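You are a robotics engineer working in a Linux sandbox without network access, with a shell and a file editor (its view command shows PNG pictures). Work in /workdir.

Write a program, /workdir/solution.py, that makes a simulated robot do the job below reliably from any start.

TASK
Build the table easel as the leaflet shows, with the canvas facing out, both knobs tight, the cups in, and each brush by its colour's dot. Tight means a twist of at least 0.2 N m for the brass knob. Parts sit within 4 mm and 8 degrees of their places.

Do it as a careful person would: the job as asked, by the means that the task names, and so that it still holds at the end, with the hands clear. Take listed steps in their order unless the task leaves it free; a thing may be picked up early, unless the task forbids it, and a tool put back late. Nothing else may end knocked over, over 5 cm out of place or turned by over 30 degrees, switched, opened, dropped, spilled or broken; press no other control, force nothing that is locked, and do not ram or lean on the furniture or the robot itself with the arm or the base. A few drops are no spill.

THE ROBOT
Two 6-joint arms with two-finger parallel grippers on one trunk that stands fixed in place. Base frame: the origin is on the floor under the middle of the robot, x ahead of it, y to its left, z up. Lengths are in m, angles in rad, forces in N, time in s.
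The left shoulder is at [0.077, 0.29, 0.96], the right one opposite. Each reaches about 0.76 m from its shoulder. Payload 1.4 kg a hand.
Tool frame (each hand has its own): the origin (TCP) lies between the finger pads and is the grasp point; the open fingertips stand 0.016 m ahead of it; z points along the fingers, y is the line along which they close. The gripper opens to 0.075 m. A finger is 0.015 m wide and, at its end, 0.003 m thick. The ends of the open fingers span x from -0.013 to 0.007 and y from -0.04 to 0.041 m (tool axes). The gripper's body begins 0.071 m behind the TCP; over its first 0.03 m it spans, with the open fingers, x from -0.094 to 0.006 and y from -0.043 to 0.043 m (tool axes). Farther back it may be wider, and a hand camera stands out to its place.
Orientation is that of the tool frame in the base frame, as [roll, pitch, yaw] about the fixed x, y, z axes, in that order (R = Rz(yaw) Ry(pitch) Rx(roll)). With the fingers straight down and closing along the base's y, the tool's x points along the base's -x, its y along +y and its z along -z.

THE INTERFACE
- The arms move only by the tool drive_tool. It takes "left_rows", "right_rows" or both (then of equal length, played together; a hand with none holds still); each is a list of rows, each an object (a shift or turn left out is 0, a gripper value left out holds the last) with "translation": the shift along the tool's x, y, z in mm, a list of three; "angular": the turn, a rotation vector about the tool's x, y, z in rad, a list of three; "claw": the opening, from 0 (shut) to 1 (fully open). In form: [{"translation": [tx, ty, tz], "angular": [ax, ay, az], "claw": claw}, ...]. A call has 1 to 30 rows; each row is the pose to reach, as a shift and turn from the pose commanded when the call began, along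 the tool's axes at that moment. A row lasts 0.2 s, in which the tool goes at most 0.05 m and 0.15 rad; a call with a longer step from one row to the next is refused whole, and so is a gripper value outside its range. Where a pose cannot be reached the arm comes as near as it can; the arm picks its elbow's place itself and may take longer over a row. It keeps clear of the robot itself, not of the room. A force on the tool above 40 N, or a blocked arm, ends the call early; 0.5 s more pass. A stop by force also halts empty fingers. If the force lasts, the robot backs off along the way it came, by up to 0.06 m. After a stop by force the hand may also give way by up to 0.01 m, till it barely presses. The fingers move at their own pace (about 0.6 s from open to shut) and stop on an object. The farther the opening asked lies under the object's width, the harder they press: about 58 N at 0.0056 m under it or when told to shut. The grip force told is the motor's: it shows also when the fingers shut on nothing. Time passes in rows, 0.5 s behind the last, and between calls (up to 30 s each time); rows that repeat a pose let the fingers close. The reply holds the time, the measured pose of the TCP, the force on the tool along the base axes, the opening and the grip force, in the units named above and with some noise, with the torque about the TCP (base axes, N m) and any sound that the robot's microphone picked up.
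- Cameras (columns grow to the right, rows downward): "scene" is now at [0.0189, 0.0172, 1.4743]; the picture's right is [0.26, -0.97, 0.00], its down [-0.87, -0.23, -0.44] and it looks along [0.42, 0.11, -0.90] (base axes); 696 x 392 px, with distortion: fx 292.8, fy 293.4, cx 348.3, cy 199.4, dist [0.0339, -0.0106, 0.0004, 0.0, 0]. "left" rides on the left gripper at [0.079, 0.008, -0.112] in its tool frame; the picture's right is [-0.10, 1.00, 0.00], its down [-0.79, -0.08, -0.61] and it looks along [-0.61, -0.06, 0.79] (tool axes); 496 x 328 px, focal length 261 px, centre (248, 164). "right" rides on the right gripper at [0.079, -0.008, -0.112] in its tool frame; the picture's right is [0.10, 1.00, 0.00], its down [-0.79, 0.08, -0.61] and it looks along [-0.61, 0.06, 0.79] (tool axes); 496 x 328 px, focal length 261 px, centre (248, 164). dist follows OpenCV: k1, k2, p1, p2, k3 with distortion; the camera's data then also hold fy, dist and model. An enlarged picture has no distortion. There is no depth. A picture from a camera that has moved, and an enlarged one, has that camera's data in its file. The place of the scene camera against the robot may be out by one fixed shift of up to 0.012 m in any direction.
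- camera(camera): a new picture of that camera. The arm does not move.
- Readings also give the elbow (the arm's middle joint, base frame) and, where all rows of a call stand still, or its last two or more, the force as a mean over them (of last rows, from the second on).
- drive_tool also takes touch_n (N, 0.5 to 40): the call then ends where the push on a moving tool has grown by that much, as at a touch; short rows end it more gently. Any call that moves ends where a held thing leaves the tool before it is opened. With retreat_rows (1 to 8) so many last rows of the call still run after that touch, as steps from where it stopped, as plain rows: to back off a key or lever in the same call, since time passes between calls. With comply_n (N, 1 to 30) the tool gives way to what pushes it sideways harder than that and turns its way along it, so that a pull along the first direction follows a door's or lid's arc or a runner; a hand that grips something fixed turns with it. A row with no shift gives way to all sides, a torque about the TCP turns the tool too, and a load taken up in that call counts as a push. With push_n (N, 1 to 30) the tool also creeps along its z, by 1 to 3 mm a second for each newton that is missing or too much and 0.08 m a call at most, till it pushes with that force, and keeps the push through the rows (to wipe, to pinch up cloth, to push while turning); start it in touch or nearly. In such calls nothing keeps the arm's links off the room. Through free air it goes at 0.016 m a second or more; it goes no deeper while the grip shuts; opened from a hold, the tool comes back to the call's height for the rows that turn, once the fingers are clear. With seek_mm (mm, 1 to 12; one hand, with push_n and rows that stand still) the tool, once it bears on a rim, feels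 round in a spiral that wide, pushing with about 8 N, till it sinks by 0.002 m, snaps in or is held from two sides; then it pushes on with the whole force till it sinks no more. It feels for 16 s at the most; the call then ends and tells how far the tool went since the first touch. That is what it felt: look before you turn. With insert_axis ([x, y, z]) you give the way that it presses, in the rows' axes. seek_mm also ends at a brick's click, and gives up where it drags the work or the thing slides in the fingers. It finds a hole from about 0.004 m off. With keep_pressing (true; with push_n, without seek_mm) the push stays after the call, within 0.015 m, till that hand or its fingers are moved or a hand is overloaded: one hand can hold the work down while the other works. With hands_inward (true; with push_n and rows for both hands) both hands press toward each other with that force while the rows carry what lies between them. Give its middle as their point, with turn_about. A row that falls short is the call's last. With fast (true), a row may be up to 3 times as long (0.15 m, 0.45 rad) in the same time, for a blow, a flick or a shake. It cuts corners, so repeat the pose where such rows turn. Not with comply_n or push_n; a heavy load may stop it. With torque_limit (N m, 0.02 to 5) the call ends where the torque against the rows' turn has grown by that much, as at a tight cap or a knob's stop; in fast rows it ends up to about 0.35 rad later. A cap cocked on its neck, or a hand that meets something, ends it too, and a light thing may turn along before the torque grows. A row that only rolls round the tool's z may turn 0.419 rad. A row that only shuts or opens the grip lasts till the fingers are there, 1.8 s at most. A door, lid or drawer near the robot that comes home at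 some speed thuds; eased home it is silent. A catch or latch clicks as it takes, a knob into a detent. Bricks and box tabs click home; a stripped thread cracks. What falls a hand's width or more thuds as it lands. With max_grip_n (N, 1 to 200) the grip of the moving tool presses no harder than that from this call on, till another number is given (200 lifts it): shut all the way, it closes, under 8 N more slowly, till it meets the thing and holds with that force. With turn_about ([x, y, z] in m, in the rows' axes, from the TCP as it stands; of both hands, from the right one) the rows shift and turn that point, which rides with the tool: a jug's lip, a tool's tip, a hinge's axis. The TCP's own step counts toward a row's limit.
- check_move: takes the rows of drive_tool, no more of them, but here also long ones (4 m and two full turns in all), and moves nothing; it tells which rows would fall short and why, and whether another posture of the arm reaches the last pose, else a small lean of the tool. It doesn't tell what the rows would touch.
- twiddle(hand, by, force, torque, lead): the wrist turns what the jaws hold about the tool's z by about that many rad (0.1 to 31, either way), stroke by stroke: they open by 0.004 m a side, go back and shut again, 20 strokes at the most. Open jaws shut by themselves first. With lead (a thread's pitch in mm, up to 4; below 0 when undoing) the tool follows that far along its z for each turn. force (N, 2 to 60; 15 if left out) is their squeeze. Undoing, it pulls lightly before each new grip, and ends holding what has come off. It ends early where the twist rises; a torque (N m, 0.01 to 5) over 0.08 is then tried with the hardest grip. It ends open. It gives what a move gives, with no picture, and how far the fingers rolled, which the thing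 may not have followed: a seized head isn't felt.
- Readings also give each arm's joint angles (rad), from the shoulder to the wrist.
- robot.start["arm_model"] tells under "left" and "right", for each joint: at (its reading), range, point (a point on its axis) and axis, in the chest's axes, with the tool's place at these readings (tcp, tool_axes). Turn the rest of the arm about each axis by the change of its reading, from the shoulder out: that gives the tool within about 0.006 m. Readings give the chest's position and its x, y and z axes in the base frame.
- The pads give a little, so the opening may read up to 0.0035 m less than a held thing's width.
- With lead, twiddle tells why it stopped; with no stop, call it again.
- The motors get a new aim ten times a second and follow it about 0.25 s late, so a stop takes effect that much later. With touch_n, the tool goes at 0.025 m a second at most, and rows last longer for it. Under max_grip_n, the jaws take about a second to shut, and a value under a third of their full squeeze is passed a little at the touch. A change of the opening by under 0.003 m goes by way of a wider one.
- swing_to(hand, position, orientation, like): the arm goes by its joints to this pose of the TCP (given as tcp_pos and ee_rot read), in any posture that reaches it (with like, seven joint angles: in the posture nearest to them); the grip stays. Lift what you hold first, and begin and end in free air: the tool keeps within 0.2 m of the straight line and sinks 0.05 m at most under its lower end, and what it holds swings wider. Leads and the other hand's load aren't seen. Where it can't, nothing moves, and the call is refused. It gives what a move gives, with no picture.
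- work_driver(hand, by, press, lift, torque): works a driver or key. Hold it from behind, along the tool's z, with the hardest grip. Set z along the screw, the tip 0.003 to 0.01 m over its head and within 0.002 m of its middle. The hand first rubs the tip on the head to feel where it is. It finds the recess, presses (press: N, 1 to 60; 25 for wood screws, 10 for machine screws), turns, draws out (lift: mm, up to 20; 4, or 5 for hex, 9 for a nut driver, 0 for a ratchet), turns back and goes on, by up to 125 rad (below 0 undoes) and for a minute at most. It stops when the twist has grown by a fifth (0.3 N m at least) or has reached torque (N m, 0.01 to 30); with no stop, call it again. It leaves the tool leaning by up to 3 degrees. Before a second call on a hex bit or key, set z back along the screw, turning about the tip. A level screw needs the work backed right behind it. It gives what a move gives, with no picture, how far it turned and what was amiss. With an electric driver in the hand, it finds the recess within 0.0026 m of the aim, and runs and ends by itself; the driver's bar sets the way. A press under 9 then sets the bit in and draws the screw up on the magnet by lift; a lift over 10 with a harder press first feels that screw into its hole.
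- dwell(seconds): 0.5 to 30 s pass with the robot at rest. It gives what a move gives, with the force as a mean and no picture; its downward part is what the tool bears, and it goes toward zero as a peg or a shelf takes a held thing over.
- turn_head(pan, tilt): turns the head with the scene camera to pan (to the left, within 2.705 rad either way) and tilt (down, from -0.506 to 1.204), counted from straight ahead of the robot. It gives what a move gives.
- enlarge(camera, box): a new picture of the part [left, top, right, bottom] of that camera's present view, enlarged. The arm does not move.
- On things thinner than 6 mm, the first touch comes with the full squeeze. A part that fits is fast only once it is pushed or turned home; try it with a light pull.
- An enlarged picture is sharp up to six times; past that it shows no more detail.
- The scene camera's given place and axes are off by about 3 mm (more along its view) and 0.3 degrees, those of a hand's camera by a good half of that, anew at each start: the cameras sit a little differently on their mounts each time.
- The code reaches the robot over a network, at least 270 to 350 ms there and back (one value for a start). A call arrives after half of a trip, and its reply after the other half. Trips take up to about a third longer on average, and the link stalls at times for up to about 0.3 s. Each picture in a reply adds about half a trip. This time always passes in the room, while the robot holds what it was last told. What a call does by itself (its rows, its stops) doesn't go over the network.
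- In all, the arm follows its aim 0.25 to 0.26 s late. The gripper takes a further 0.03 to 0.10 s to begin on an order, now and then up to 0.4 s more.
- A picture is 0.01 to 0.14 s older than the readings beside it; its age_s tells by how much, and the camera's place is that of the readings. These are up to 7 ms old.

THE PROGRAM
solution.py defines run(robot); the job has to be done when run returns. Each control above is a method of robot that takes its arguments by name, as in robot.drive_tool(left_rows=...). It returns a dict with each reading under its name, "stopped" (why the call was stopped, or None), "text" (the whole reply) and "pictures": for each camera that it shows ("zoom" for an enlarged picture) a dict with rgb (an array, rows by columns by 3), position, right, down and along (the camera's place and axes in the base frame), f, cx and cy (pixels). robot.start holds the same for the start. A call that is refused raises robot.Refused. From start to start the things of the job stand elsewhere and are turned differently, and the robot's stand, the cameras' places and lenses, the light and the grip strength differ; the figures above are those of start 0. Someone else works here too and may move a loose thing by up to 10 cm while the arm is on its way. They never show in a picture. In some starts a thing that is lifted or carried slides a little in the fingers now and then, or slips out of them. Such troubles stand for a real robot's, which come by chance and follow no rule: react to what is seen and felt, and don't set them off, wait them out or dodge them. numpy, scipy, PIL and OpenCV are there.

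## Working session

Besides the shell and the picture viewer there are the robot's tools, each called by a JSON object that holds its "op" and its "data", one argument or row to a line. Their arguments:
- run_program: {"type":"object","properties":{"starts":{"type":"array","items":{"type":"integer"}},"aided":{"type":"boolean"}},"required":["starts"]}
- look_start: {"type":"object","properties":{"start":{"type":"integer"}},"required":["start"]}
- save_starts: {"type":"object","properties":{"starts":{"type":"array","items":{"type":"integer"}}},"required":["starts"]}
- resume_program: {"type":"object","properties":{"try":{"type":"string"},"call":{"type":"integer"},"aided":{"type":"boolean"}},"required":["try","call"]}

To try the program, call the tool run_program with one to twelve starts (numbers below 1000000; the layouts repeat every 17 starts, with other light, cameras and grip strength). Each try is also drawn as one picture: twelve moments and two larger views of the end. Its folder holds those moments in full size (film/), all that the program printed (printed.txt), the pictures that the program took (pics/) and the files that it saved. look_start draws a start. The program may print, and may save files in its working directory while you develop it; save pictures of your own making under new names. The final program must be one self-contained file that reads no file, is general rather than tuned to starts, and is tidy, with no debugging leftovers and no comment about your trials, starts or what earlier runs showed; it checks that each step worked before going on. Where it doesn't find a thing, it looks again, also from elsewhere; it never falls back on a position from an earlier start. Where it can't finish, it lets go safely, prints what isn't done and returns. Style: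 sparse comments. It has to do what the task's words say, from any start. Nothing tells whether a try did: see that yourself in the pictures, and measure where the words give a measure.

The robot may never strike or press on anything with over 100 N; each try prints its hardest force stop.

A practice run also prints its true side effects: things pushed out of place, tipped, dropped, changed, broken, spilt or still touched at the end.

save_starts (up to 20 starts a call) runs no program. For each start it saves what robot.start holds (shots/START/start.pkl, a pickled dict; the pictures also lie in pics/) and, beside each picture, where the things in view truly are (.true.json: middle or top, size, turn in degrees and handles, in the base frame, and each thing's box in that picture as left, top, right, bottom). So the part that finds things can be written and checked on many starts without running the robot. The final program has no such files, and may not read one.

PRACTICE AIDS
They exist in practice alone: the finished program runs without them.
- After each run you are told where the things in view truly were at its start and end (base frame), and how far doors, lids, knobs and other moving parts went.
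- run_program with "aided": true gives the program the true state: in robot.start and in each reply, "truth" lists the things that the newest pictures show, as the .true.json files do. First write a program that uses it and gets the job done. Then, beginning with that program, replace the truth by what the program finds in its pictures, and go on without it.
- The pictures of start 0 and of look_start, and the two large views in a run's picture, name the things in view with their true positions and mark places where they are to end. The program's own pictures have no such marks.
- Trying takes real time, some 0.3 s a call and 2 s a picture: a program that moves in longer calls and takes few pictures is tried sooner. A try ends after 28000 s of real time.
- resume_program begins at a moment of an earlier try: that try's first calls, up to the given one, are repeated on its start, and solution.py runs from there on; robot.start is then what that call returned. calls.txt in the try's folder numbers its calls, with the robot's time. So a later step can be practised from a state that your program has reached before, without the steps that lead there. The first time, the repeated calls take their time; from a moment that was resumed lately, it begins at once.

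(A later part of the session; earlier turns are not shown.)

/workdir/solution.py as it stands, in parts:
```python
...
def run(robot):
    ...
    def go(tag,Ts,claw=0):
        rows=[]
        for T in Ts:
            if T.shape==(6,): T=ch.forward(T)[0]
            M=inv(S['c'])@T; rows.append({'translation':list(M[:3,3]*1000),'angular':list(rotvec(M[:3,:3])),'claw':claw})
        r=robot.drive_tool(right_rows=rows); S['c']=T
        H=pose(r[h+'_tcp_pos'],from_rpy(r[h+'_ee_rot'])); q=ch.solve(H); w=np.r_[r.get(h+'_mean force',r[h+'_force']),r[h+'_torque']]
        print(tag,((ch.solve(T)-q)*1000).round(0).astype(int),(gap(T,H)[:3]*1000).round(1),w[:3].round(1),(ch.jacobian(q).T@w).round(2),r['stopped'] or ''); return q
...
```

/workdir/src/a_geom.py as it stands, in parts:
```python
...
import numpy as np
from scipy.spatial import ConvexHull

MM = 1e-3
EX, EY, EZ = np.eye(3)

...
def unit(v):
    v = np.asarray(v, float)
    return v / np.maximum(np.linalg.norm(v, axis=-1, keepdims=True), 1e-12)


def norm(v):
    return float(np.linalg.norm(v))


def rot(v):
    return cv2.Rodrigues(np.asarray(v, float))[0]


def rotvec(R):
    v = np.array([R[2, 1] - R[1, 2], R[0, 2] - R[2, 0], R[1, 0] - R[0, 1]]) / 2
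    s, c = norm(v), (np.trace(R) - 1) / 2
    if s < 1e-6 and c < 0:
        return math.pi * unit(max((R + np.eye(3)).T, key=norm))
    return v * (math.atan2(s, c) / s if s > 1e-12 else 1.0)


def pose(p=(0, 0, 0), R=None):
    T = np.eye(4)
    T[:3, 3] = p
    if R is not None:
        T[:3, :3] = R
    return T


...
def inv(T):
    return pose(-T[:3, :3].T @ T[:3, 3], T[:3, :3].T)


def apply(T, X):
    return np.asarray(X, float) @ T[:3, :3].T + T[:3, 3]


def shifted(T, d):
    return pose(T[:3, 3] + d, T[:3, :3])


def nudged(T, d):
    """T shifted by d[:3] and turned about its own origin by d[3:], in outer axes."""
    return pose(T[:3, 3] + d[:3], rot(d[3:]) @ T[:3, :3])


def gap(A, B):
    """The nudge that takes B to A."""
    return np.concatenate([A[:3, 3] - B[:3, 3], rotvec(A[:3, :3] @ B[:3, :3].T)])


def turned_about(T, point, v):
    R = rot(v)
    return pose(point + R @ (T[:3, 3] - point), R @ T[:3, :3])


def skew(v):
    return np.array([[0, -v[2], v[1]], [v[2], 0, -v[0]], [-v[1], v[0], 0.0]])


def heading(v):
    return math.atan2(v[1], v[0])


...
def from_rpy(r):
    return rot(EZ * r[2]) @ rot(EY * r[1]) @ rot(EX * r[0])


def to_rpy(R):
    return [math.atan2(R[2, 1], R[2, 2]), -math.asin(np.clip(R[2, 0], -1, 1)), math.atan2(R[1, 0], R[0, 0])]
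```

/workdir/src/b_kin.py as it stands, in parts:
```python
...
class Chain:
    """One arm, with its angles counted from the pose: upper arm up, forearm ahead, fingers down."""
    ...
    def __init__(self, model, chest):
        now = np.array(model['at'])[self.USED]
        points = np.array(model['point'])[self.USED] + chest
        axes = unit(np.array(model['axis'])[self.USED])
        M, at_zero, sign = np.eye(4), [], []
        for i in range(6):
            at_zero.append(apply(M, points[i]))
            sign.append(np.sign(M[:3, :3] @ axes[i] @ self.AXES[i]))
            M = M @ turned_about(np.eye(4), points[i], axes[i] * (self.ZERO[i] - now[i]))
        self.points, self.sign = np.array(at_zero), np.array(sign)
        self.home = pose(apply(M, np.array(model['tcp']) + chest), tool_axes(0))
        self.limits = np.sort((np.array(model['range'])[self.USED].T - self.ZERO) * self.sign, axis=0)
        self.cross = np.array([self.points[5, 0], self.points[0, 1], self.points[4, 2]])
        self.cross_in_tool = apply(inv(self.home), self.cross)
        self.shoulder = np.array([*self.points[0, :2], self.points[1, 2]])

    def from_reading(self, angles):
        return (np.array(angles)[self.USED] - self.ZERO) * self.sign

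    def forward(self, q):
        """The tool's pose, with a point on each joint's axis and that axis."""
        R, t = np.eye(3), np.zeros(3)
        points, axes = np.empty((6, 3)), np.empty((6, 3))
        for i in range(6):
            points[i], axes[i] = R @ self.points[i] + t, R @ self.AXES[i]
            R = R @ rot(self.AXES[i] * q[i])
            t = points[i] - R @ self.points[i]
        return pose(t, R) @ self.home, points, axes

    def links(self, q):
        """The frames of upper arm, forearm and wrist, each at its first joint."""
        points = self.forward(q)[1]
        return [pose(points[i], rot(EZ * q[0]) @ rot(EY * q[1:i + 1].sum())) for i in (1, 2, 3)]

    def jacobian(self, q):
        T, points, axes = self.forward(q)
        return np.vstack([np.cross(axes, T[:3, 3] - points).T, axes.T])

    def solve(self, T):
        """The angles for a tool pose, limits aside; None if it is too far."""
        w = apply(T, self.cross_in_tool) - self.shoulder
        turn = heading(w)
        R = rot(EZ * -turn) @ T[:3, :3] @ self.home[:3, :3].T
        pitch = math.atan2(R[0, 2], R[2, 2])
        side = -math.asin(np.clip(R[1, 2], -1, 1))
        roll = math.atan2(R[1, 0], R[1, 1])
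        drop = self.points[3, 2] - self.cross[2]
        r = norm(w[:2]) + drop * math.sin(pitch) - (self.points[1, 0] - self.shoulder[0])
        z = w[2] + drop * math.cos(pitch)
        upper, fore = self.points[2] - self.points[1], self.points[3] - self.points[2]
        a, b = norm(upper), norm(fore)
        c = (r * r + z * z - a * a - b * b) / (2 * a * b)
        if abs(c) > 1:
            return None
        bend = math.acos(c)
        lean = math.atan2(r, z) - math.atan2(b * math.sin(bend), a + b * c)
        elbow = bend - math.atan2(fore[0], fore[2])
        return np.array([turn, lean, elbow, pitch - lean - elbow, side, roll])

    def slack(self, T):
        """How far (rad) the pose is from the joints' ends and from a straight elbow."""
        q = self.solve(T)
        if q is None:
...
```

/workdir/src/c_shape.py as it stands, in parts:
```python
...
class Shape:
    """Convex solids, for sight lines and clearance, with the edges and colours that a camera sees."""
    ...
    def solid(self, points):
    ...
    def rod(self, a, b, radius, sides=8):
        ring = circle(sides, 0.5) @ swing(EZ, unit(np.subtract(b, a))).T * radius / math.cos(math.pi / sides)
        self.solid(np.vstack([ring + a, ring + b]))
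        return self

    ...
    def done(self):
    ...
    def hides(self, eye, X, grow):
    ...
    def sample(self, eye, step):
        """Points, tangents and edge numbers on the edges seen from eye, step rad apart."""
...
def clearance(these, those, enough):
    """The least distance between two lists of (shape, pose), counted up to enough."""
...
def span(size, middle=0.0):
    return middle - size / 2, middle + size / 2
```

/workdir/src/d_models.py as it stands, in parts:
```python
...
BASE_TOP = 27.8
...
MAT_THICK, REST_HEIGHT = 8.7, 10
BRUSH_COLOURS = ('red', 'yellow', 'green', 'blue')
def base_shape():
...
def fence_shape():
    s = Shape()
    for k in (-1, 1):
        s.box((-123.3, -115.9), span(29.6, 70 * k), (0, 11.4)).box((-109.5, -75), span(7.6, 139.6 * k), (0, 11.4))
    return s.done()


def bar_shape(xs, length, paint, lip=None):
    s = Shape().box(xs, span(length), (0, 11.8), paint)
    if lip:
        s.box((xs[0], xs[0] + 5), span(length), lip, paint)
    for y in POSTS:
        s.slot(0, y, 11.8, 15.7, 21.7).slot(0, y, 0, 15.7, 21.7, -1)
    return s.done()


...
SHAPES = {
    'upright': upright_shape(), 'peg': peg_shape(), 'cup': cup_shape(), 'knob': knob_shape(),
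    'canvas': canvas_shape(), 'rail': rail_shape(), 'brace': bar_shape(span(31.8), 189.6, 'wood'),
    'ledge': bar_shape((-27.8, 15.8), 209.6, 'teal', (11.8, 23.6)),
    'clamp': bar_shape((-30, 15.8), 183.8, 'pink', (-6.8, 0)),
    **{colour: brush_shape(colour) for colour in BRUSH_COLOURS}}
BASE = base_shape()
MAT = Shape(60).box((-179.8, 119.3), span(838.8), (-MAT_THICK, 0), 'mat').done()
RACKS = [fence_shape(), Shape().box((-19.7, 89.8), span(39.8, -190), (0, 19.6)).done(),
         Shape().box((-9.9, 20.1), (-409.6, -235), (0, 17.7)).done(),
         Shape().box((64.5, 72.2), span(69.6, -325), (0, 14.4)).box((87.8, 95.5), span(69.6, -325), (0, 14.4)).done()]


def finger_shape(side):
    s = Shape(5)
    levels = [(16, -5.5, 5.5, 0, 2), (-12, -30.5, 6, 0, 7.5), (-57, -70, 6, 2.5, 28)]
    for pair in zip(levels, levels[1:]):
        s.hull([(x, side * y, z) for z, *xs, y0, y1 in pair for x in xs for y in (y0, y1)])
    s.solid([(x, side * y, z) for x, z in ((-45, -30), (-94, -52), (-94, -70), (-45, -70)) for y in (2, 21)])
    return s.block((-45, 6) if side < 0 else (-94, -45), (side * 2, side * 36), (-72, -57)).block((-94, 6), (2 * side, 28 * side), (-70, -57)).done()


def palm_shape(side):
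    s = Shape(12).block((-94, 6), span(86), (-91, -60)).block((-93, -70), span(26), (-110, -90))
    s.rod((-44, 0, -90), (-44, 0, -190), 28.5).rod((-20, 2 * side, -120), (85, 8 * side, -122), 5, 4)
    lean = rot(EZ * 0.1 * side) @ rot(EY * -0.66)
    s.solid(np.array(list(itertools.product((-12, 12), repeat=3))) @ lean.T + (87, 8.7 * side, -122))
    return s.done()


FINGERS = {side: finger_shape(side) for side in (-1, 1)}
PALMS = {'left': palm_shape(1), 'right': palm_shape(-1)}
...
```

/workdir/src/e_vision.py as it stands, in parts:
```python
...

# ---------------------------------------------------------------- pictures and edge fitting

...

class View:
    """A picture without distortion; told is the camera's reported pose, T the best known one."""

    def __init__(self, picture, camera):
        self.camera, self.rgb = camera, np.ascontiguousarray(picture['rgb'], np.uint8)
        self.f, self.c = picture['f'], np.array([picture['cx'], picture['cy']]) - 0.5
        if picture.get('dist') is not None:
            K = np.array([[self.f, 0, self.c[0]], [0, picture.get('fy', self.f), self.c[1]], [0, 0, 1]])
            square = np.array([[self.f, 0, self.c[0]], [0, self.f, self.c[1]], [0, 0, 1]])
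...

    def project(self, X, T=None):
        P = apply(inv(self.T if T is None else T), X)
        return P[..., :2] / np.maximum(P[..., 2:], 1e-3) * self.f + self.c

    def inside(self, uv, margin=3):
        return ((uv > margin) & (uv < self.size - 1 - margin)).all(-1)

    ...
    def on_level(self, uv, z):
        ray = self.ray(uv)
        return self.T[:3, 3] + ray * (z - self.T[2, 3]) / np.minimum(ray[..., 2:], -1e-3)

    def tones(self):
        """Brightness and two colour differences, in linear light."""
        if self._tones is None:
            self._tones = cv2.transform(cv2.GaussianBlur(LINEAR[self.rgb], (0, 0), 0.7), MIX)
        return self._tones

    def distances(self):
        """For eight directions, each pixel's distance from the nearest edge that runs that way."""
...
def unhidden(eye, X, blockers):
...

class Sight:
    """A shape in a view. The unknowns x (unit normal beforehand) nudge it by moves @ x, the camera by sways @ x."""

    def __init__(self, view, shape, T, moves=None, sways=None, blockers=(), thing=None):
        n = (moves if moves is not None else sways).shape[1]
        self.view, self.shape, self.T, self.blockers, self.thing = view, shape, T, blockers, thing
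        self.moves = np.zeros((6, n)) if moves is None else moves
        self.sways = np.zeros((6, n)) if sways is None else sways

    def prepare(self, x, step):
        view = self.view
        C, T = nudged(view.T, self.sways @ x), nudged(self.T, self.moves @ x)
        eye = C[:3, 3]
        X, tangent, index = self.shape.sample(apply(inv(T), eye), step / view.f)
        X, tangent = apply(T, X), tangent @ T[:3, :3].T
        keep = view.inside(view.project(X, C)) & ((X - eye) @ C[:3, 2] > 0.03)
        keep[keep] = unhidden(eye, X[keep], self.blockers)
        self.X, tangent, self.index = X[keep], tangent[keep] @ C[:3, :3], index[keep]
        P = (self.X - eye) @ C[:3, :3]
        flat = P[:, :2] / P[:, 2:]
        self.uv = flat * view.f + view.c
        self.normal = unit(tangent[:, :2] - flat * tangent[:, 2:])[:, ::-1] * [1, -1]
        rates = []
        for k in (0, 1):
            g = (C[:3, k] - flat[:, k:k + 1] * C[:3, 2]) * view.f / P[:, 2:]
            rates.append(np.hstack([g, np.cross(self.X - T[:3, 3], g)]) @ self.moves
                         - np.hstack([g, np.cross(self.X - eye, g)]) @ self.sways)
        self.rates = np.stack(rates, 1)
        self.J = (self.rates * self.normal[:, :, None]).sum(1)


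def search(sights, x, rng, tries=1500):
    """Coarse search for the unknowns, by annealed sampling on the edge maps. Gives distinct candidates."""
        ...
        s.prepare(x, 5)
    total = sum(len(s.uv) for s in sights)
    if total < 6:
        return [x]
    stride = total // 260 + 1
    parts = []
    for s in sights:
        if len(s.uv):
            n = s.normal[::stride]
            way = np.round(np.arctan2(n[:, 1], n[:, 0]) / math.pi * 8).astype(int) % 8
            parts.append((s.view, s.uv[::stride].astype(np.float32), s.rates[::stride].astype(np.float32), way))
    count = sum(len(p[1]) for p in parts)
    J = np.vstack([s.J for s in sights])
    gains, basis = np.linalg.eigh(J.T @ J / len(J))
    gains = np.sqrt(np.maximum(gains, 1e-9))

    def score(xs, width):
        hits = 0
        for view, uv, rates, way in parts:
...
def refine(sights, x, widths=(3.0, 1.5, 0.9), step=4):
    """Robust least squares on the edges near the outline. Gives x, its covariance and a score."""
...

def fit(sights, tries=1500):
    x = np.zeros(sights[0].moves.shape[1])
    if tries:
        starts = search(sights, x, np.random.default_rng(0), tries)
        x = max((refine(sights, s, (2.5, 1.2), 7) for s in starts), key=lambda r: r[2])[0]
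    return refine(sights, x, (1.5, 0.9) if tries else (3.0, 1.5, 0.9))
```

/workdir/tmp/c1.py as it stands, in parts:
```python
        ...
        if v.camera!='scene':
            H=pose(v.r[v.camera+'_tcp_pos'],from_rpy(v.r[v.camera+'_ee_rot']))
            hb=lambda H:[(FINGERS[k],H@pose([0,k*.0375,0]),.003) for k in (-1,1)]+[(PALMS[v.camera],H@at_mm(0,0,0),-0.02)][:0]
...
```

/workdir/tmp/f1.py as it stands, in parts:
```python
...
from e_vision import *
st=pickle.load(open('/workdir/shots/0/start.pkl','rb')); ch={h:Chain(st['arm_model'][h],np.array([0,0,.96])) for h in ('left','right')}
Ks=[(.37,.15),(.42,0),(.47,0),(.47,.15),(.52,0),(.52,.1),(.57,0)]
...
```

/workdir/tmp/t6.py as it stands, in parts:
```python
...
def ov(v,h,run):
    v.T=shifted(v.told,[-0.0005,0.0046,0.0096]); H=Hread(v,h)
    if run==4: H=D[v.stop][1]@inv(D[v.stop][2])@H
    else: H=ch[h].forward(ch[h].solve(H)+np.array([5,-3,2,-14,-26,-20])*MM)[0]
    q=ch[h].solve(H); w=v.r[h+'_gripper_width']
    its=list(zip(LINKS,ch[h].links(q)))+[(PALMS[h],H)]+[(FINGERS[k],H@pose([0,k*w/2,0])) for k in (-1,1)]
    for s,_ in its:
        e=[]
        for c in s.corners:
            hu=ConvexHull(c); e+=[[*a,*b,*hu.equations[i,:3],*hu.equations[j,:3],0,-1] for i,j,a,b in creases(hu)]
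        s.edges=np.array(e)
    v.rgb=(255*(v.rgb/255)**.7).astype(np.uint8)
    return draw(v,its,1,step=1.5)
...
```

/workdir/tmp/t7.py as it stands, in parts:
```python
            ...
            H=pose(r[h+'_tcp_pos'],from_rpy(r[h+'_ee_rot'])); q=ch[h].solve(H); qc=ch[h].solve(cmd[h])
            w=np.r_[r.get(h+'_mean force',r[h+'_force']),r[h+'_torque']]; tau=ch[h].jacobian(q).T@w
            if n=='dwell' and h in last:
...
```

```bash
cd /workdir && python - <<'E'
import re
def sub(f,a,b):
    s=open(f).read(); assert a in s,(f,a); open(f,'w').write(s.replace(a,b))
def cut(f,a,b,new):
    s=open(f).read(); i=s.index(a); j=s.index(b,i) if b else len(s); open(f,'w').write(s[:i]+new+s[j:])
sub('src/a_geom.py',"from scipy.spatial import ConvexHull\n","from scipy.linalg import block_diag\nfrom scipy.spatial import ConvexHull\nfrom devlog import note, keep_view  #dev\n")
sub('src/a_geom.py',"MM = 1e-3\n","MM, DEG = 1e-3, math.pi / 180\n")
sub('src/a_geom.py','''def heading(v):''','''def lever(arm):
    """What a nudge at one point does at another, arm away."""
    M = np.eye(6)
    M[:3, 3:] = -skew(arm)
    return M


def spread(shift, turn):
    """The covariance of a nudge, from its deviations in mm and rad."""
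    return np.diag(np.concatenate([np.ones(3) * shift * MM, np.ones(3) * turn]) ** 2)


def spin(axis, degrees):
    return pose(R=rot(axis * degrees * DEG))


def heading(v):''')
cut('src/b_kin.py','    def links(self, q):',None,'''    def links(self, q):
        """The frames of forearm and wrist, each at its first joint, and of the tool."""
        T, points, _ = self.forward(q)
        return [pose(points[i], rot(EZ * q[0]) @ rot(EY * q[1:i + 1].sum())) for i in (2, 3)] + [T]

    def jacobian(self, q):
        T, points, axes = self.forward(q)
        return np.vstack([np.cross(axes, T[:3, 3] - points).T, axes.T])

    def solve(self, T):
        """The angles for one or many tool poses, limits aside; too far a pose gets a straight elbow."""
        w = T[..., :3, :3] @ self.cross_in_tool + T[..., :3, 3] - self.shoulder
        turn = np.arctan2(w[..., 1], w[..., 0])
        R = T[..., :3, :3] @ self.home[:3, :3].T
        cos, sin = np.cos(turn)[..., None], np.sin(turn)[..., None]
        ahead, across = cos * R[..., 0, :] + sin * R[..., 1, :], cos * R[..., 1, :] - sin * R[..., 0, :]
        pitch = np.arctan2(ahead[..., 2], R[..., 2, 2])
        side = -np.arcsin(np.clip(across[..., 2], -1, 1))
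        roll = np.arctan2(across[..., 0], across[..., 1])
        drop = self.points[3, 2] - self.cross[2]
        r = np.hypot(w[..., 0], w[..., 1]) + drop * np.sin(pitch) - (self.points[1, 0] - self.shoulder[0])
        z = w[..., 2] + drop * np.cos(pitch)
        a, b = norm(self.points[2] - self.points[1]), norm(self.points[3] - self.points[2])
        bend = np.arccos(np.clip((r * r + z * z - a * a - b * b) / (2 * a * b), -1, 1))
        lean = np.arctan2(r, z) - np.arctan2(b * np.sin(bend), a + b * np.cos(bend))
        elbow = bend - self.crook
        return np.stack([turn, lean, elbow, pitch - lean - elbow, side, roll], -1)

    def slack(self, q):
        """How far (rad) the angles are from the joints' ends and from a straight elbow."""
        ends = np.minimum(q - self.limits[0], self.limits[1] - q).min(-1)
        return np.minimum(ends, (q[..., 2] + self.crook - 0.25) / 2)
''')
sub('src/b_kin.py',"""self.points[1, 2]])
""","""self.points[1, 2]])
        self.crook = math.atan2(*(self.points[3] - self.points[2])[[0, 2]])
""")
cut('src/b_kin.py','    def from_reading','    def forward','')
cut('src/d_models.py','BASE = base_shape()','def finger_shape','''BASE = base_shape()
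MAT = Shape(60).box((-179.8, 119.3), span(838.8), (-MAT_THICK, 0)).done()
PROPS = [fence_shape(), rests_shape()]
RACKS = [Shape().box((-19.7, 89.8), span(39.8, -190), (0, 19.6)).done(),
         Shape().box((-9.9, 20.1), (-409.6, -235), (0, 17.7)).done(),
         Shape().box((64.5, 72.2), span(69.6, -325), (0, 14.4)).box((87.8, 95.5), span(69.6, -325), (0, 14.4)).done()]
TABLE = Shape(2000).block((-260, 600), (-700, 1200), (-60, -MAT_THICK)).done()
LEAFLET = Shape(100).block((135, 250), (-60, 520), (0, 240)).done()
TRUNK = Shape(100).block((-100, 140), span(880), (840, 900)).rod((-30, 0, 900), (-30, 0, 1550), 70).done()


''')
sub('src/d_models.py','def bar_shape(','''def rests_shape():
    s = Shape()
    for x, y in itertools.product((-70, 10), (190, 260, 330, 390)):
        s.box(span(7.8, x), span(27.8, y), (0, REST_HEIGHT))
    return s.done()


def bar_shape(''')
cut('src/d_models.py','def palm_shape',None,'''def camera_shape(side):
    lean = rot(EZ * 0.1 * side) @ rot(EY * -0.66)
    s = Shape(6).rod((-20, 2 * side, -120), (85, 8 * side, -122), 5, 4)
    s.solid(np.array(list(itertools.product((-12, 12), repeat=3))) @ lean.T + (87, 8.7 * side, -122))
    return s.done()


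FINGERS = {side: finger_shape(side) for side in (-1, 1)}
CAMERAS = {side: camera_shape(side) for side in (-1, 1)}
PALM = (Shape(12).block((-94, 6), span(86), (-91, -60)).block((-93, -70), span(26), (-110, -90))
        .rod((-44, 0, -90), (-44, 0, -190), 28.5).done())
WRIST = (Shape(12).rod((28, 0, -74), (92, 0, -74), 31).block((-15, 45), span(76), (-45, 20))
         .block((28, 72), span(60), (-74, -20)).done())
FOREARM = (Shape(30).block((0, 245), span(56), span(56, 58)).block((-30, 90), span(90), (-30, 85))
           .rod((245, -35, 60), (245, 35, 60), 31).done())
''')
cut('src/e_vision.py','class View:','    def project','''PAINTS = {  # hue, saturation and value, once the mat has been balanced to MAT_COLOUR
    'pink': ((312, 359), (0.22, 1), (50, 999)), 'teal': ((166, 196), (0.35, 1), (30, 999)),
    'walnut': ((0, 48), (0.17, 0.62), (15, 128)), 'white': ((0, 360), (0, 0.14), (105, 999)),
    'brass': ((35, 68), (0.55, 1), (35, 200)), 'wood': ((24, 44), (0.26, 0.63), (55, 999)),
    'red': ((-14, 17), (0.5, 1), (50, 999)), 'yellow': ((46, 66), (0.55, 1), (85, 999)),
    'green': ((75, 128), (0.4, 1), (40, 999)), 'blue': ((198, 240), (0.35, 1), (45, 999))}
MAT_COLOUR = np.array([105, 130, 115])


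class View:
    """A picture without distortion. It is placed where its eye is now believed to be."""

    def __init__(self, picture, eye):
        self.eye, self.rgb = eye, np.ascontiguousarray(picture['rgb'], np.uint8)
        self.f, self.c = picture['f'], np.array([picture['cx'], picture['cy']]) - 0.5
        if picture.get('dist') is not None:
            K = np.array([[self.f, 0, self.c[0]], [0, picture.get('fy', self.f), self.c[1]], [0, 0, 1]])
            square = np.array([[self.f, 0, self.c[0]], [0, self.f, self.c[1]], [0, 0, 1]])
            self.rgb = cv2.undistort(self.rgb, K, np.array(picture['dist'], float), None, square)
        u, _, vt = np.linalg.svd(np.array([picture['right'], picture['down'], picture['along']], float).T)
        self.told = pose(picture['position'], u @ vt)
        self.size = np.array(self.rgb.shape[1::-1])
        self._tones = self._distances = self._hsv = None

    @property
    def T(self):
        return self.eye.camera

''')
sub('src/e_vision.py','''    def tones(self):''','''    def painted(self, paint):
        if self._hsv is None:
            balanced = cv2.GaussianBlur((self.rgb * self.eye.gains).astype(np.float32), (0, 0), 0.8)
            self._hsv = cv2.cvtColor(balanced, cv2.COLOR_RGB2HSV)
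        (h0, h1), (s0, s1), (v0, v1) = PAINTS[paint]
        h, s, v = np.moveaxis(self._hsv, 2, 0)
        return ((h - h0) % 360 <= h1 - h0) & (s >= s0) & (s <= s1) & (v >= v0) & (v <= v1)

    def pixels(self, uv):
        u, v = np.moveaxis(np.clip(uv + 0.5, 0, self.size - 1).astype(np.int32), -1, 0)
        return v, u

    def tones(self):''')
cut('src/e_vision.py','class Sight:','        self.X, tangent, self.index','''def in_the_way(eye, middle, radius, blockers):
    """Those blockers that may stand between the eye and a ball."""
    if not blockers:
        return []
    offsets = np.array([apply(T, s.middle) for s, T, _ in blockers]) - eye
    ray = middle - eye
    along = np.clip(offsets @ ray / (ray @ ray), 0, 1)
    apart = np.linalg.norm(offsets - along[:, None] * ray, axis=1) - along * radius
    return [b for b, d in zip(blockers, apart) if d < b[0].radius + 0.015]


def way_of(normal):
    return np.round(np.arctan2(normal[:, 1], normal[:, 0]) / math.pi * 8).astype(int) % 8


class Sight:
    """A shape in a view. The unknowns x (unit normal beforehand) nudge it by moves @ x, the camera by sways @ x.
    Riders are blockers that are given in the camera's frame."""

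    def __init__(self, view, shape, T, moves, sways, blockers=(), riders=(), thing=None):
        self.view, self.shape, self.T, self.moves, self.sways = view, shape, T, moves, sways
        self.blockers = in_the_way(view.T[:3, 3], apply(T, shape.middle), shape.radius, blockers)
        self.riders, self.thing = riders, thing

    def shown(self, X, C):
        keep = self.view.inside(self.view.project(X, C)) & ((X - C[:3, 3]) @ C[:3, 2] > 0.03)
        keep[keep] = unhidden(C[:3, 3], X[keep], [(s, C @ T, grow) for s, T, grow in self.riders] + self.blockers)
        return keep

    def colours(self, x):
        """For each painted spot in sight, whether the picture has its colour."""
        C, T = nudged(self.view.T, self.sways @ x), nudged(self.T, self.moves @ x)
        eye = apply(inv(T), C[:3, 3])
        X, normal = self.shape.spots[:, :3], self.shape.spots[:, 3:]
        keep = ((unit(eye - X) * normal).sum(1) > 0.4) & ~self.shape.hides(eye, X, -0.3 * MM)
        keep &= self.shown(apply(T, X), C)
        X, paints = apply(T, X[keep]), self.shape.paints[keep]
        hits = [self.view.painted(p)[self.view.pixels(self.view.project(X[paints == p], C))] for p in set(paints)]
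        return np.concatenate(hits + [[]])

    def prepare(self, x, step):
        view = self.view
        C, T = nudged(view.T, self.sways @ x), nudged(self.T, self.moves @ x)
        eye = C[:3, 3]
        X, tangent, index = self.shape.sample(apply(inv(T), eye), step / view.f)
        X, tangent = apply(T, X), tangent @ T[:3, :3].T
        keep = self.shown(X, C)
''')
sub('src/e_vision.py','''            n = s.normal[::stride]
            way = np.round(np.arctan2(n[:, 1], n[:, 0]) / math.pi * 8).astype(int) % 8
''','''            way = way_of(s.normal[::stride])
''')
cut('src/e_vision.py','def fit(sights',None,'''class Fit:
    """The unknowns that best explain some sights; match is the share of the outline that lies on edges."""

    def __init__(self, sights, tries=1500):
        x = np.zeros(sights[0].moves.shape[1])
        if tries:
            starts = search(sights, x, np.random.default_rng(0), tries)
            x = max((refine(sights, s, (2.5, 1.2), 7) for s in starts), key=lambda r: r[2])[0]
        self.x, self.cov, _ = refine(sights, x, (1.5, 0.9) if tries else (3.0, 1.5, 0.9))
        self.sights = sights
        match = np.concatenate([s.match for s in sights])
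        self.count, self.match = len(match), match.sum() / max(len(match), 1)

    def colour(self):
        hits = np.concatenate([s.colours(self.x) for s in self.sights])
        return (hits.sum() + 1.5) / (len(hits) + 2)

    def evidence(self):
        return self.count * (self.match - 0.45 - max(0.0, 0.5 - self.colour())) - self.x @ self.x
''')
E
cat > src/devlog.py <<'E'
import numpy as np
HOOK={'n':lambda:0,'view':None}
def fmt(a):
    if isinstance(a,np.ndarray): return '['+' '.join(f'{v:.1f}' for v in a.ravel())+']'
    if isinstance(a,(float,np.floating)): return f'{a:.2f}'
    return str(a)
def note(*a): print(f"#{HOOK['n']()}",*map(fmt,a),file=HOOK.get('file'),flush=True)
def keep_view(world,view):
    if HOOK['view']: HOOK['view'](world,view)
E
cat > src/f_robot.py <<'E'
from e_vision import *  #dev


# ---------------------------------------------------------------- what is believed about robot and parts

class Setback(Exception):
    """A step did not go as planned."""


class Belief:
    """One joint Gaussian over the errors of all that is estimated; each owner has a block in it."""

    def __init__(self):
        self.cov, self.owners = np.zeros((0, 0)), []

    def claim(self, owner, cov):
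        self.cov = block_diag(self.cov, cov)
        self.owners.append(owner)
        return slice(len(self.cov) - len(cov), len(self.cov))

    def rates(self, block, M):
        out = np.zeros((6, len(self.cov)))
        out[:, block] = M
        return out

    def blur(self, block, cov, keep=1.0):
        self.cov[block] *= keep
        self.cov[:, block] *= keep
        self.cov[block, block] += cov

    def whiten(self, rates):
        """Nudges with these rates as L @ x with x unit normal, and what x tells about all errors."""
        L = np.linalg.cholesky(rates @ self.cov @ rates.T + 1e-9 * np.eye(len(rates)))
        return L, np.linalg.solve(L, rates @ self.cov).T

    def learn(self, fit):
        change = fit.gain @ fit.x
        self.cov -= fit.gain @ (np.eye(len(fit.x)) - fit.cov) @ fit.gain.T
        for owner in self.owners:
            owner.correct(change[owner.block])


class Thing:
    """A part. Its place counts from the room, or from the tool of the arm that holds it."""

    def __init__(self, kind, belief):
        self.kind, self.belief = kind, belief
        self.block = belief.claim(self, spread(0, 0))
        self.place = self.arm = None
        self.fitted = False

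    @property
    def shape(self):
        return SHAPES[self.kind]

    @property
    def T(self):
        return self.arm.H @ self.place if self.arm else self.place

    @property
    def middle(self):
        return apply(self.T, self.shape.middle)

    def put(self, place, cov, arm=None, about=None):
        self.place, self.arm = place, arm
        self.blur(cov, 0.0, about)

    def blur(self, cov, keep=1.0, about=None):
        """Adds doubt: about the grasp point if held, else about the middle or a given point."""
        if about is None:
            about = np.zeros(3) if self.arm else self.middle
        M = lever(self.place[:3, 3] - about)
        self.belief.blur(self.block, M @ cov @ M.T, keep)

    def doubt(self):
        d = np.diag(self.belief.cov)[self.block]
        return math.sqrt(abs(d[:3].sum() + d[3:].min() * self.shape.radius ** 2))

    def rates(self):
        if not self.arm:
            return self.belief.rates(self.block, np.eye(6))
        return self.arm.rates_at(self.T) + self.belief.rates(self.block, np.kron(np.eye(2), self.arm.H[:3, :3]))

    def correct(self, change):
        if self.place is not None:
            self.place = nudged(self.place, change)


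class Finger:
    def __init__(self, arm, side):
        self.arm, self.side = arm, side

    @property
    def shape(self):
        return FINGERS[self.side]

    @property
    def T(self):
        return self.arm.H @ pose(EY * self.side * self.arm.width / 2)

    def rates(self):
        return self.arm.rates_at(self.T)


class Eye:
    """What the head's camera and the hands' cameras have in common."""
    gains = np.ones(3)

    def picture(self, around=None, margin=0.03):
        """The whole view, or the part round some points enlarged."""
        width, height = self.whole.size
        zoom = 1
        if around is not None:
            uv = self.whole.project(np.atleast_2d(around))
            pad = margin * self.whole.f / norm(np.atleast_2d(around).mean(0) - self.camera[:3, 3])
            zoom = min(6, (self.whole.size / (np.ptp(uv, axis=0) + 2 * pad)).min())
        if zoom < 1.2:
            view = self.whole = View(self.robot.camera(camera=self.name)['pictures'][self.name], self)
        else:
            size = np.ceil(self.whole.size / zoom)
            corner = np.clip((uv.min(0) + uv.max(0) - size) / 2, 0, [width, height] - size).round()
            box = [int(v) for v in (*corner, *(corner + size))]
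            view = View(self.robot.enlarge(camera=self.name, box=box)['pictures']['zoom'], self)
        self.told(view.told)
        view.n = getattr(self.robot, 'n', 0)  #dev
        return view


class Head(Eye):
    name = 'scene'

    def __init__(self, robot, belief):
        self.robot, self.belief = robot, belief
        self.block = belief.claim(self, spread(0, 0))
        self.camera = self.whole = None

    def turn(self, pan, tilt):
        self.robot.turn_head(pan=pan, tilt=tilt)
        self.robot.dwell(seconds=0.5)
        self.camera = None
        self.belief.blur(self.block, spread(4, 0.007), 0.0)
        return self.picture()

    def told(self, T):
        if self.camera is None:
            self.camera = T
        self.belief.blur(self.block, spread(0.05, 0.0001))

    def rates(self):
        return self.belief.rates(self.block, np.eye(6))

    def correct(self, change):
        if self.camera is not None:
            self.camera = nudged(self.camera, change)


class Arm(Eye):
    """An arm with its camera. Poses are true ones: pictures teach it how far its readings are off."""
    ERRORS = np.array([
        [0.025] * 6,                                   # the joints' zeros
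        [0.0, 0.004, 0.004, 0.015, 0.02, 0.02],        # sag for each N m
        [0.0, 0.002, 0.002, 0.004, 0.004, 0.004],      # play taken up by gravity
        [0.002] * 6,                                   # play taken up by the last move
        [0.005] * 6,                                   # the joints' gains
        [0.0012, 0.0012, 0.0012, 0.002, 0.002, 0.003], # what changes from stop to stop
        [0.009, 0.009, 0.009, 0.008, 0.008, 0.008],    # the shoulder's place
        [0.0018, 0.0018, 0.003, 0.004, 0.004, 0.004]]) # the camera's place on the hand
    USUAL = np.array([0, 0.5, -0.2, -0.9, 0, 0])

    def __init__(self, robot, name, belief):
        self.robot, self.name, self.belief = robot, name, belief
        self.side = 1 if name == 'left' else -1
        self.chain = Chain(robot.start['arm_model'][name], np.array(robot.start['chest position']))
        self.block = belief.claim(self, np.diag(self.ERRORS.ravel() ** 2))
        self.errors, self.drift, self.angles = np.zeros((8, 6)), np.zeros(6), None
        self.fingers = [Finger(self, side) for side in (-1, 1)]
        self.whole = View(robot.start['pictures'][name], self)
        self.aim = self.pose_in(robot.start)
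        self.lens = inv(self.aim) @ self.whole.told
        self.read(robot.start)
        self.parked, self.grip_limit = False, 200

    def pose_in(self, reply):
        return pose(reply[self.name + '_tcp_pos'], from_rpy(reply[self.name + '_ee_rot']))

    def read(self, reply):
        self.width, self.grip = reply[self.name + '_gripper_width'], reply[self.name + '_finger_force']
        self.force = np.array(reply.get(self.name + '_mean force', reply[self.name + '_force']))
        self.torque = np.array(reply[self.name + '_torque'])
        self.stands_at(self.pose_in(reply))

    def told(self, T):
        self.stands_at(T @ inv(self.lens))

    def stands_at(self, reading):
        angles = self.chain.solve(reading)
        if self.angles is not None:
            keep = math.exp(-0.01 - norm(angles - self.angles) / 0.2)
            self.unsettle(1 - keep ** 2, keep)
        self.reading, self.angles = reading, angles
        self.terms = self.error_terms(angles, self.drift)
        self.correct(np.zeros(self.errors.size))

    def unsettle(self, amount, keep=1.0):
        block = slice(self.block.start + 30, self.block.start + 36)
        self.belief.blur(block, np.diag(self.ERRORS[5] ** 2) * amount, keep)

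    def error_terms(self, q, drift):
        T, points, axes = self.chain.forward(q)
        centres = np.vstack([(points[1:4] + points[2:5]) / 2, apply(T, [[-0.044, 0, -0.15], [-0.04, 0, -0.085]])])
        weights = np.triu(np.ones((6, 6)))[:, 1:] * [12.8, 9.8, 4.9, 3.9, 6.9]
        moment = weights @ centres - weights.sum(1, keepdims=True) * points
        load = moment[:, 0] * axes[:, 1] - moment[:, 1] * axes[:, 0]
        return np.array([np.ones(6), load, np.tanh(load / 0.05), drift, q - self.USUAL, np.ones(6)])

    def correct(self, change):
        self.errors += change.reshape(8, 6)
        self.mount = shifted(turned_about(np.eye(4), self.chain.shoulder, self.errors[6, 3:]), self.errors[6, :3])
        self.q = self.angles + (self.terms * self.errors[:6]).sum(0)
        self.H = self.tool(self.q)
        self.camera = self.H @ self.lens @ nudged(np.eye(4), self.errors[7])

    def rates_at(self, T):
        J = self.chain.jacobian(self.q)
        M = np.hstack([J * term for term in self.terms] + [lever(self.H[:3, 3] - self.chain.shoulder), 0 * J])
        return self.belief.rates(self.block, lever(T[:3, 3] - self.H[:3, 3]) @ M)

    def rates(self):
        out = self.rates_at(self.camera)
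        out[:, self.block.stop - 6:self.block.stop] = np.kron(np.eye(2), self.camera[:3, :3])
        return out

    def tool(self, q):
        return self.mount @ self.chain.forward(q)[0]

    def joints(self, H):
        return self.chain.solve(inv(self.mount) @ H)

    def slack(self, q):
        return np.minimum(self.chain.slack(q - self.q + self.angles), self.chain.slack(q) + 0.02)

    def body(self, q, width):
        """The shapes of forearm, wrist, palm, camera and the two fingers, each with its pose."""
        fore, wrist, H = (self.mount @ T for T in self.chain.links(q))
        return [(FOREARM, fore), (WRIST, wrist), (PALM, H), (CAMERAS[self.side], H)] + [
            (FINGERS[side], H @ pose(EY * side * width / 2)) for side in (-1, 1)]

    def command(self, H):
        """The pose to ask for so that the tool truly gets to H."""
        q = self.joints(H)
        terms = self.error_terms(q - self.q + self.angles, self.drift)
        terms[[3, 5]] *= math.exp(-norm(q - self.q) / 0.2)
        return self.chain.forward(q - (terms * self.errors[:6]).sum(0))[0]

    def send(self, aims, jaws=None, **options):
        """Plays commanded poses, one a row. Gives why the arm was stopped, or None."""
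        while aims:
            steps = list(itertools.takewhile(lambda M: norm(rotvec(M[:3, :3])) < 2.6,
                                             (inv(self.aim) @ A for A in aims[:30])))
            rows = [{'translation': (M[:3, 3] / MM).tolist(), 'angular': rotvec(M[:3, :3]).tolist()} for M in steps]
            if jaws is not None:
                rows[0]['claw'] = float(np.clip(jaws / OPENING, 0, 1))
            reply = self.robot.drive_tool(**{self.name + '_rows': rows}, **options)
            for step in np.diff(self.chain.solve(np.array([self.aim] + aims[:len(rows)])), axis=0):
                self.drift = np.clip(self.drift + step / 0.007, -1, 1)
            self.aim, aims = aims[len(rows) - 1], aims[len(rows):]
            self.unsettle(0.1, 0.95)
            self.read(reply)
            self.parked = False
            if reply['stopped']:
                note('stopped', reply['stopped'])  #dev
                self.aim = self.reading
                return reply['stopped']
        return None

    def rows(self, poses, pace, turn=0.12):
        aims = [self.aim]
        for H in poses:
            start, step = aims[-1], gap(self.command(H), aims[-1])
            count = math.ceil(max(norm(step[:3]) / pace, norm(step[3:]) / turn, 1))
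            aims += [nudged(start, step * k / count) for k in range(1, count + 1)]
        return aims[1:]

    def glide(self, poses, pace=0.012, jaws=None):
        """Moves on straight lines through true poses."""
        if self.send(self.rows(poses, pace), jaws):
            raise Setback('the %s arm met something' % self.name)

    def set_jaws(self, width, limit=200):
        options = {'max_grip_n': limit} if limit != self.grip_limit else {}
        self.grip_limit = limit
        self.send([self.aim] * 2, width, **options)

    def swing_to(self, aim):
        self.read(self.robot.swing_to(hand=self.name, position=aim[:3, 3].tolist(), orientation=to_rpy(aim[:3, :3])))
        self.aim = aim
E
sed -i 's/^FINGERS = /OPENING = 0.075\nFINGERS = /' src/d_models.py
cat > src/g_world.py <<'E'
from f_robot import *  #dev


# ---------------------------------------------------------------- finding and following the parts

PARTS = ('canvas', 'ledge', 'clamp', 'rail', *BRUSH_COLOURS, 'upright', 'upright', 'brace',
         'cup', 'cup', 'knob', 'knob', 'peg', 'peg')
ROUND = ('cup', 'knob', 'peg', *BRUSH_COLOURS)
BARS = ('brace', 'ledge', 'clamp', 'rail')
RESTS = {  # the ways in which a part can lie, as turns about its y; the usual ones come first
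    'canvas': ([0], [90]), 'ledge': ([0], [-90, 90, 164]), 'clamp': ([0, 9.4], [-90, 90, 180]),
    'rail': ([0], [90]), 'brace': ([0], [90]), 'upright': ([0], [90]), 'peg': ([90], [0]),
    'cup': ([0], [90, 180]), 'knob': ([0], [90, 180]), **{colour: ([0], [90]) for colour in BRUSH_COLOURS}}


def resting(kind, degrees):
    """A part's pose on the plane z = 0, its middle over the origin."""
    T = spin(EY, degrees)
    X = apply(T, SHAPES[kind].points)
    return shifted(T, -np.array([*(X.min(0) + X.max(0))[:2] / 2, X[:, 2].min()]))


class World:
    def __init__(self, robot):
        self.robot, self.belief = robot, Belief()
        self.head = Head(robot, self.belief)
        self.arms = [Arm(robot, name, self.belief) for name in ('left', 'right')]
        self.things = [Thing(kind, self.belief) for kind in PARTS]
        self.kit = None

    def known(self):
        return [t for t in self.things if t.place is not None]

    def other(self, arm):
        return self.arms[arm is self.arms[0]]

    def blockers(self, eye, but=None):
        """What hides things from an eye: that which stands in the room, and that which rides with it."""
        room = [(s, self.kit, -0.3 * MM) for s in [BASE] + PROPS + RACKS if s is not but]
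        room += [(t.shape, t.T, 0.3 * MM) for t in self.known() if t is not but and t.arm is not eye]
        riders = [(t.shape, t.T, 1.5 * MM) for t in self.known() if t is not but and t.arm is eye]
        for arm in self.arms:
            body = arm.body(arm.q, arm.width)
            fingers = [(f.shape, f.T, 1.2 * MM) for f in arm.fingers if f is not but]
            if arm is eye:
                riders += fingers + [(PALM, arm.H, 3 * MM)]
            else:
                room += fingers + [(s, T, 4 * MM) for s, T in body[:4]]
        return room, [(s, inv(eye.camera) @ T, grow) for s, T, grow in riders]

    def weigh(self, views, things, fixtures=(), tries=1500):
        """Fits things, and the cameras along with them, to the views."""
        owners = list(dict.fromkeys(v.eye for v in views)) + things
        L, gain = self.belief.whiten(np.vstack([o.rates() for o in owners]))
        rows = dict(zip(owners, L.reshape(-1, 6, len(L))))
        sights = []
        for v in views:
            sights += [Sight(v, t.shape, t.T, rows[t], rows[v.eye], *self.blockers(v.eye, t), t) for t in things]
            sights += [Sight(v, s, self.kit, 0 * L[:6], rows[v.eye], *self.blockers(v.eye, s)) for s in fixtures]
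        fit = Fit(sights, tries)
        fit.gain = gain
        return fit

    def in_view(self, view, shape, T):
        middle = apply(T, shape.middle)
        depth = (middle - view.T[:3, 3]) @ view.T[:3, 2]
        if depth < shape.radius:
            return depth > -shape.radius
        return view.inside(view.project(middle), -1.3 * shape.radius / depth * view.f)

    def orient(self, view, but=()):
        """Places a camera by the board and the well known parts; parts that are not where they were get doubted."""
        marks = [t for t in self.known() if not t.arm and t not in but and t.doubt() < 1.5 * MM
                 and self.in_view(view, t.shape, t.T)]
        fixtures = [s for s in [BASE] + PROPS + RACKS if self.in_view(view, s, self.kit)] + [MAT]
        for tries in (1500, 6000):
            fit = self.weigh([view], marks, fixtures, tries)
            before = view.T  #dev
            if fit.count < 40 or fit.match > 0.5:
                break
            if view.eye is not self.head and tries == 1500:
                view.eye.unsettle(25)
        if fit.count < 40 or fit.match < 0.5:
            note('orient FAILED', view.eye.name, fit.count, fit.match)  #dev
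            return False
        self.belief.learn(fit)
        note('  orient', view.eye.name, fit.count, fit.match, fit.x @ fit.x, gap(view.T, before) / MM)  #dev
        for s in fit.sights:
            if s.thing and len(s.match) > 25 and s.match.mean() < 0.35:
                note('doubt', s.thing.kind, len(s.match), s.match.mean())  #dev
                s.thing.blur(spread(2, 0.03))
        self.balance(view)
        return True

    def balance(self, view):
        grid = itertools.product(np.linspace(MAT.low[0], MAT.high[0], 22)[1:-1], np.linspace(-0.4, 0.4, 60), [0])
        X = apply(self.kit, list(grid))
        X = X[Sight(view, MAT, self.kit, None, None, *self.blockers(view.eye)).shown(X, view.T)]
        if len(X) > 200:
            view.eye.gains = MAT_COLOUR / np.median(view.rgb[view.pixels(view.project(X))], axis=0)

    def follow(self, thing, views, tries=1500):
        """Refines a part's pose. True if it was seen, False if it is not there, None if it is out of sight."""
        views = [v for v in views if self.in_view(v, thing.shape, thing.T)]
        if not views:
            return None
        fit = self.weigh(views, [thing], tries=tries)
        before = thing.T  #dev
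        if fit.count < 16:
            return None
        seen = fit.match > 0.5 + 2 / fit.count and fit.colour() > 0.3
        if seen:
            self.belief.learn(fit)
        note('  follow' if seen else 'follow FAILED', thing.kind, *[f'{s.view.eye.name[0]}{len(s.match)}:{s.match.sum() / max(len(s.match), 1):.2f}' for s in fit.sights], 'col', fit.colour(), 'x2', fit.x @ fit.x, gap(thing.T, before) / MM)  #dev
        return bool(seen)

    def look(self, views, thing=None):
        """Takes in new views. Tells whether the given part was seen in them."""
        for view in views:
            self.orient(view, [thing])
        seen = self.follow(thing, views) if thing else None
        for other in self.known():
            if other is not thing and not other.arm and other.doubt() > 1.5 * MM:
                self.follow(other, views, 500)
        for view in views:  #dev
            keep_view(self, view)  #dev
        return seen

    def find_kit(self, view):
        """Finds the green mat and fits the board's outlines to the picture."""
        hsv = cv2.cvtColor(cv2.GaussianBlur(view.rgb.astype(np.float32), (0, 0), 1.2), cv2.COLOR_RGB2HSV)
        best = None
        for hues in ((62, 172), (100, 200), (48, 120)):
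            mask = cv2.morphologyEx(cv2.inRange(hsv, (hues[0], 0.08, 50), (hues[1], 0.34, 220)),
                                    cv2.MORPH_OPEN, np.ones((3, 3)))
            _, labels, stats, _ = cv2.connectedComponentsWithStats(mask)
            for label in np.flatnonzero(stats[1:, cv2.CC_STAT_AREA] > 3000) + 1:
                eye = view.T[:3, 3]
                flat = view.on_level(np.argwhere(labels == label)[:, ::-1], eye[2] - 1) - eye
                a, b, c, _ = cv2.boxPoints(cv2.minAreaRect(flat[:, :2].astype(np.float32)))
                short, long = sorted((a - b, c - b), key=norm)
                middle = eye + np.array([*(a + c) / 2, -1]) * (MAT.high[1] - MAT.low[1]) / norm(long)
                for turn in (0, math.pi):
                    kit = pose(middle, rot(EZ * (heading(short) + turn))) @ pose(-EX * MAT.middle[0])
                    moves = np.diag([0.015, 0.015, 0.015, 0, 0, 0.03])
                    fit = Fit([Sight(view, s, kit, moves, 0 * moves) for s in [MAT, BASE] + RACKS], 4000)
                    if best is None or fit.match > best[0]:
                        best = fit.match, nudged(kit, moves @ fit.x)
            if best and best[0] > 0.55:
                note('kit', best[0], best[1][:3, 3] / MM, heading(best[1][:3, 0]) / DEG)  #dev
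                self.kit = best[1]
                self.balance(view)
                return True
        return False

    def likely_poses(self, thing, view, rests):
        """Poses on the table at which the part's outline and colour fit a view, the best first."""
        shape, eye = thing.shape, view.T[:3, 3]
        paint = shape.paints[0]
        mask = view.painted(paint).astype(np.uint8)
        lookalikes = [(t.shape, t.T) for t in self.known() if paint in t.shape.paints or t.kind == 'canvas']
        for s, T in lookalikes + [(s, self.kit) for s in [BASE] * (paint == 'wood')]:
            for corners in s.corners:
                if ((apply(T, corners) - eye) @ view.T[:3, 2]).min() > 0.03:
                    cv2.fillConvexPoly(mask, cv2.convexHull(view.project(apply(T, corners)).astype(np.int32)), 0)
        near = cv2.blur(mask.astype(np.float32), (int(0.012 * view.f / (eye[2] - self.kit[2, 3])) + 1,) * 2) > 0.15
        grid = np.stack(np.meshgrid(np.arange(-0.3, 0.24, 0.003), np.arange(-0.62, 0.66, 0.003), [0.0]), -1)
        grid = apply(self.kit, grid.reshape(-1, 3))
        found, still = [], np.zeros((6, 1))
        for degrees in rests:
            rest = resting(thing.kind, degrees)
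            heart = apply(rest, shape.spots[shape.paints == paint, :3].mean(0))
            rest = shifted(rest, -heart * [1, 1, 0])
            uv = view.project(grid + EZ * heart[2])
            places = grid[view.inside(uv) & near[view.pixels(uv)]]
            cells, members = np.unique((places[:, :2] / 0.12).round(), axis=0, return_inverse=True)
            reach = np.linalg.norm(apply(rest, shape.points)[:, :2], axis=1).max()
            turns = 1 if thing.kind in ROUND and degrees != 90 else 4 * int(np.clip(reach / 0.004, 4, 18))
            for cell, yaw in itertools.product(range(len(cells)), np.arange(turns) * 360 / turns):
                here, lie = places[members.ravel() == cell], pose(R=self.kit[:3, :3]) @ spin(EZ, yaw) @ rest
                scale = view.f / norm(here.mean(0) - eye)
                sight = Sight(view, shape, shifted(lie, here.mean(0)), still, still)
                sight.prepare(np.zeros(1), shape.radius * scale / 6)
                if len(sight.X) > 15:
                    v, u = view.pixels(view.project(sight.X + (here - here.mean(0))[:, None]))
                    score = (1 / (1 + (view.distances()[way_of(sight.normal), v, u] / (0.002 * scale)) ** 2)).mean(1)
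                    found += [(score[k], shifted(lie, here[k])) for k in np.argsort(-score)[:12:3]]
        chosen = []
        for score, T in sorted(found, key=lambda f: -f[0])[:400]:
            if score > 0.4 and len(chosen) < 10 and all(
                    norm(apply(T, shape.middle) - apply(U, shape.middle)) > 0.008 or norm(gap(T, U)[3:]) > 0.6 for U in chosen):
                chosen.append(T)
        return [self.set_down(thing, T, eye) for T in chosen]

    def set_down(self, thing, T, eye):
        """Slides a pose along the line of sight onto the lowest level at which the part has room."""
        racked = T[2, 2] > 0.9 and thing.shape.high[2] > 0.09
        below = [(s, self.kit) for s in [MAT] + ([] if racked else [BASE] + PROPS + RACKS)]
        ray = apply(T, thing.shape.middle) - eye
        foot = apply(T, thing.shape.points)[:, 2].min() - self.kit[2, 3]
        for level in (-MAT_THICK, 0, REST_HEIGHT + thing.shape.low[2] / MM, REST_HEIGHT, 19, BASE_TOP):
            lower = shifted(T, ray * (level * MM - foot) / ray[2])
            if clearance([(thing.shape, lower)], below, 0) > -2 * MM:
                break
        return lower

    def best_pose(self, thing, poses, view):
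        """Fits the part from each pose; gives the poses that are borne out, the best first."""
        fits = []
        for T in poses:
            self.suppose(thing, T)
            fit = self.weigh([view], [thing], tries=400)
            T = nudged(T, fit.sights[0].moves @ fit.x)
            others = [(t.shape, t.T) for t in self.known() if t is not thing]
            if fit.count > 15 and fit.evidence() > 0 and clearance([(thing.shape, T)], others, 0) > -4 * MM:
                fits.append((fit.evidence(), T))
        thing.place = None
        return [T for _, T in sorted(fits, key=lambda f: -f[0])]

    def suppose(self, thing, T):
        lean = min(0.2, 0.004 / thing.shape.radius)
        thing.put(T, spread(3, np.array([lean, lean, 0.12])))

    def find(self, thing, views):
        """Looks for a part all over the views, and confirms it in an enlarged picture."""
        thing.place = thing.arm = None
        for rests in RESTS[thing.kind]:
            for view in views:
                poses = self.best_pose(thing, self.likely_poses(thing, view, rests), view)
                for _ in range(2):
                    if not poses:
                        break
                    middle = apply(poses[0], thing.shape.middle)
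                    close = view.eye.picture(apply(poses[0], thing.shape.points))
                    here = [norm(apply(T, thing.shape.middle) - middle) < 0.02 for T in poses]
                    for T in self.best_pose(thing, itertools.compress(poses, here), close)[:1]:
                        self.suppose(thing, T)
                        if self.follow(thing, [close]):
                            keep_view(self, close)  #dev
                            return True
                    thing.place = None
                    poses = [T for T, done in zip(poses, here) if not done]
        return False

    def overviews(self):
        """Three enlarged pictures that cover the table round the mat."""
        views = []
        for y in (-0.33, 0.35, 0.0):
            corners = [(x, y + dy, z) for x, z in ((-0.25, 0), (0.1, 0.2)) for dy in (-0.22, 0.22)]
            views.append(self.head.picture(apply(self.kit, corners), 0.0))
            self.orient(views[-1])
        return views
E
```

```text
(no output)
```

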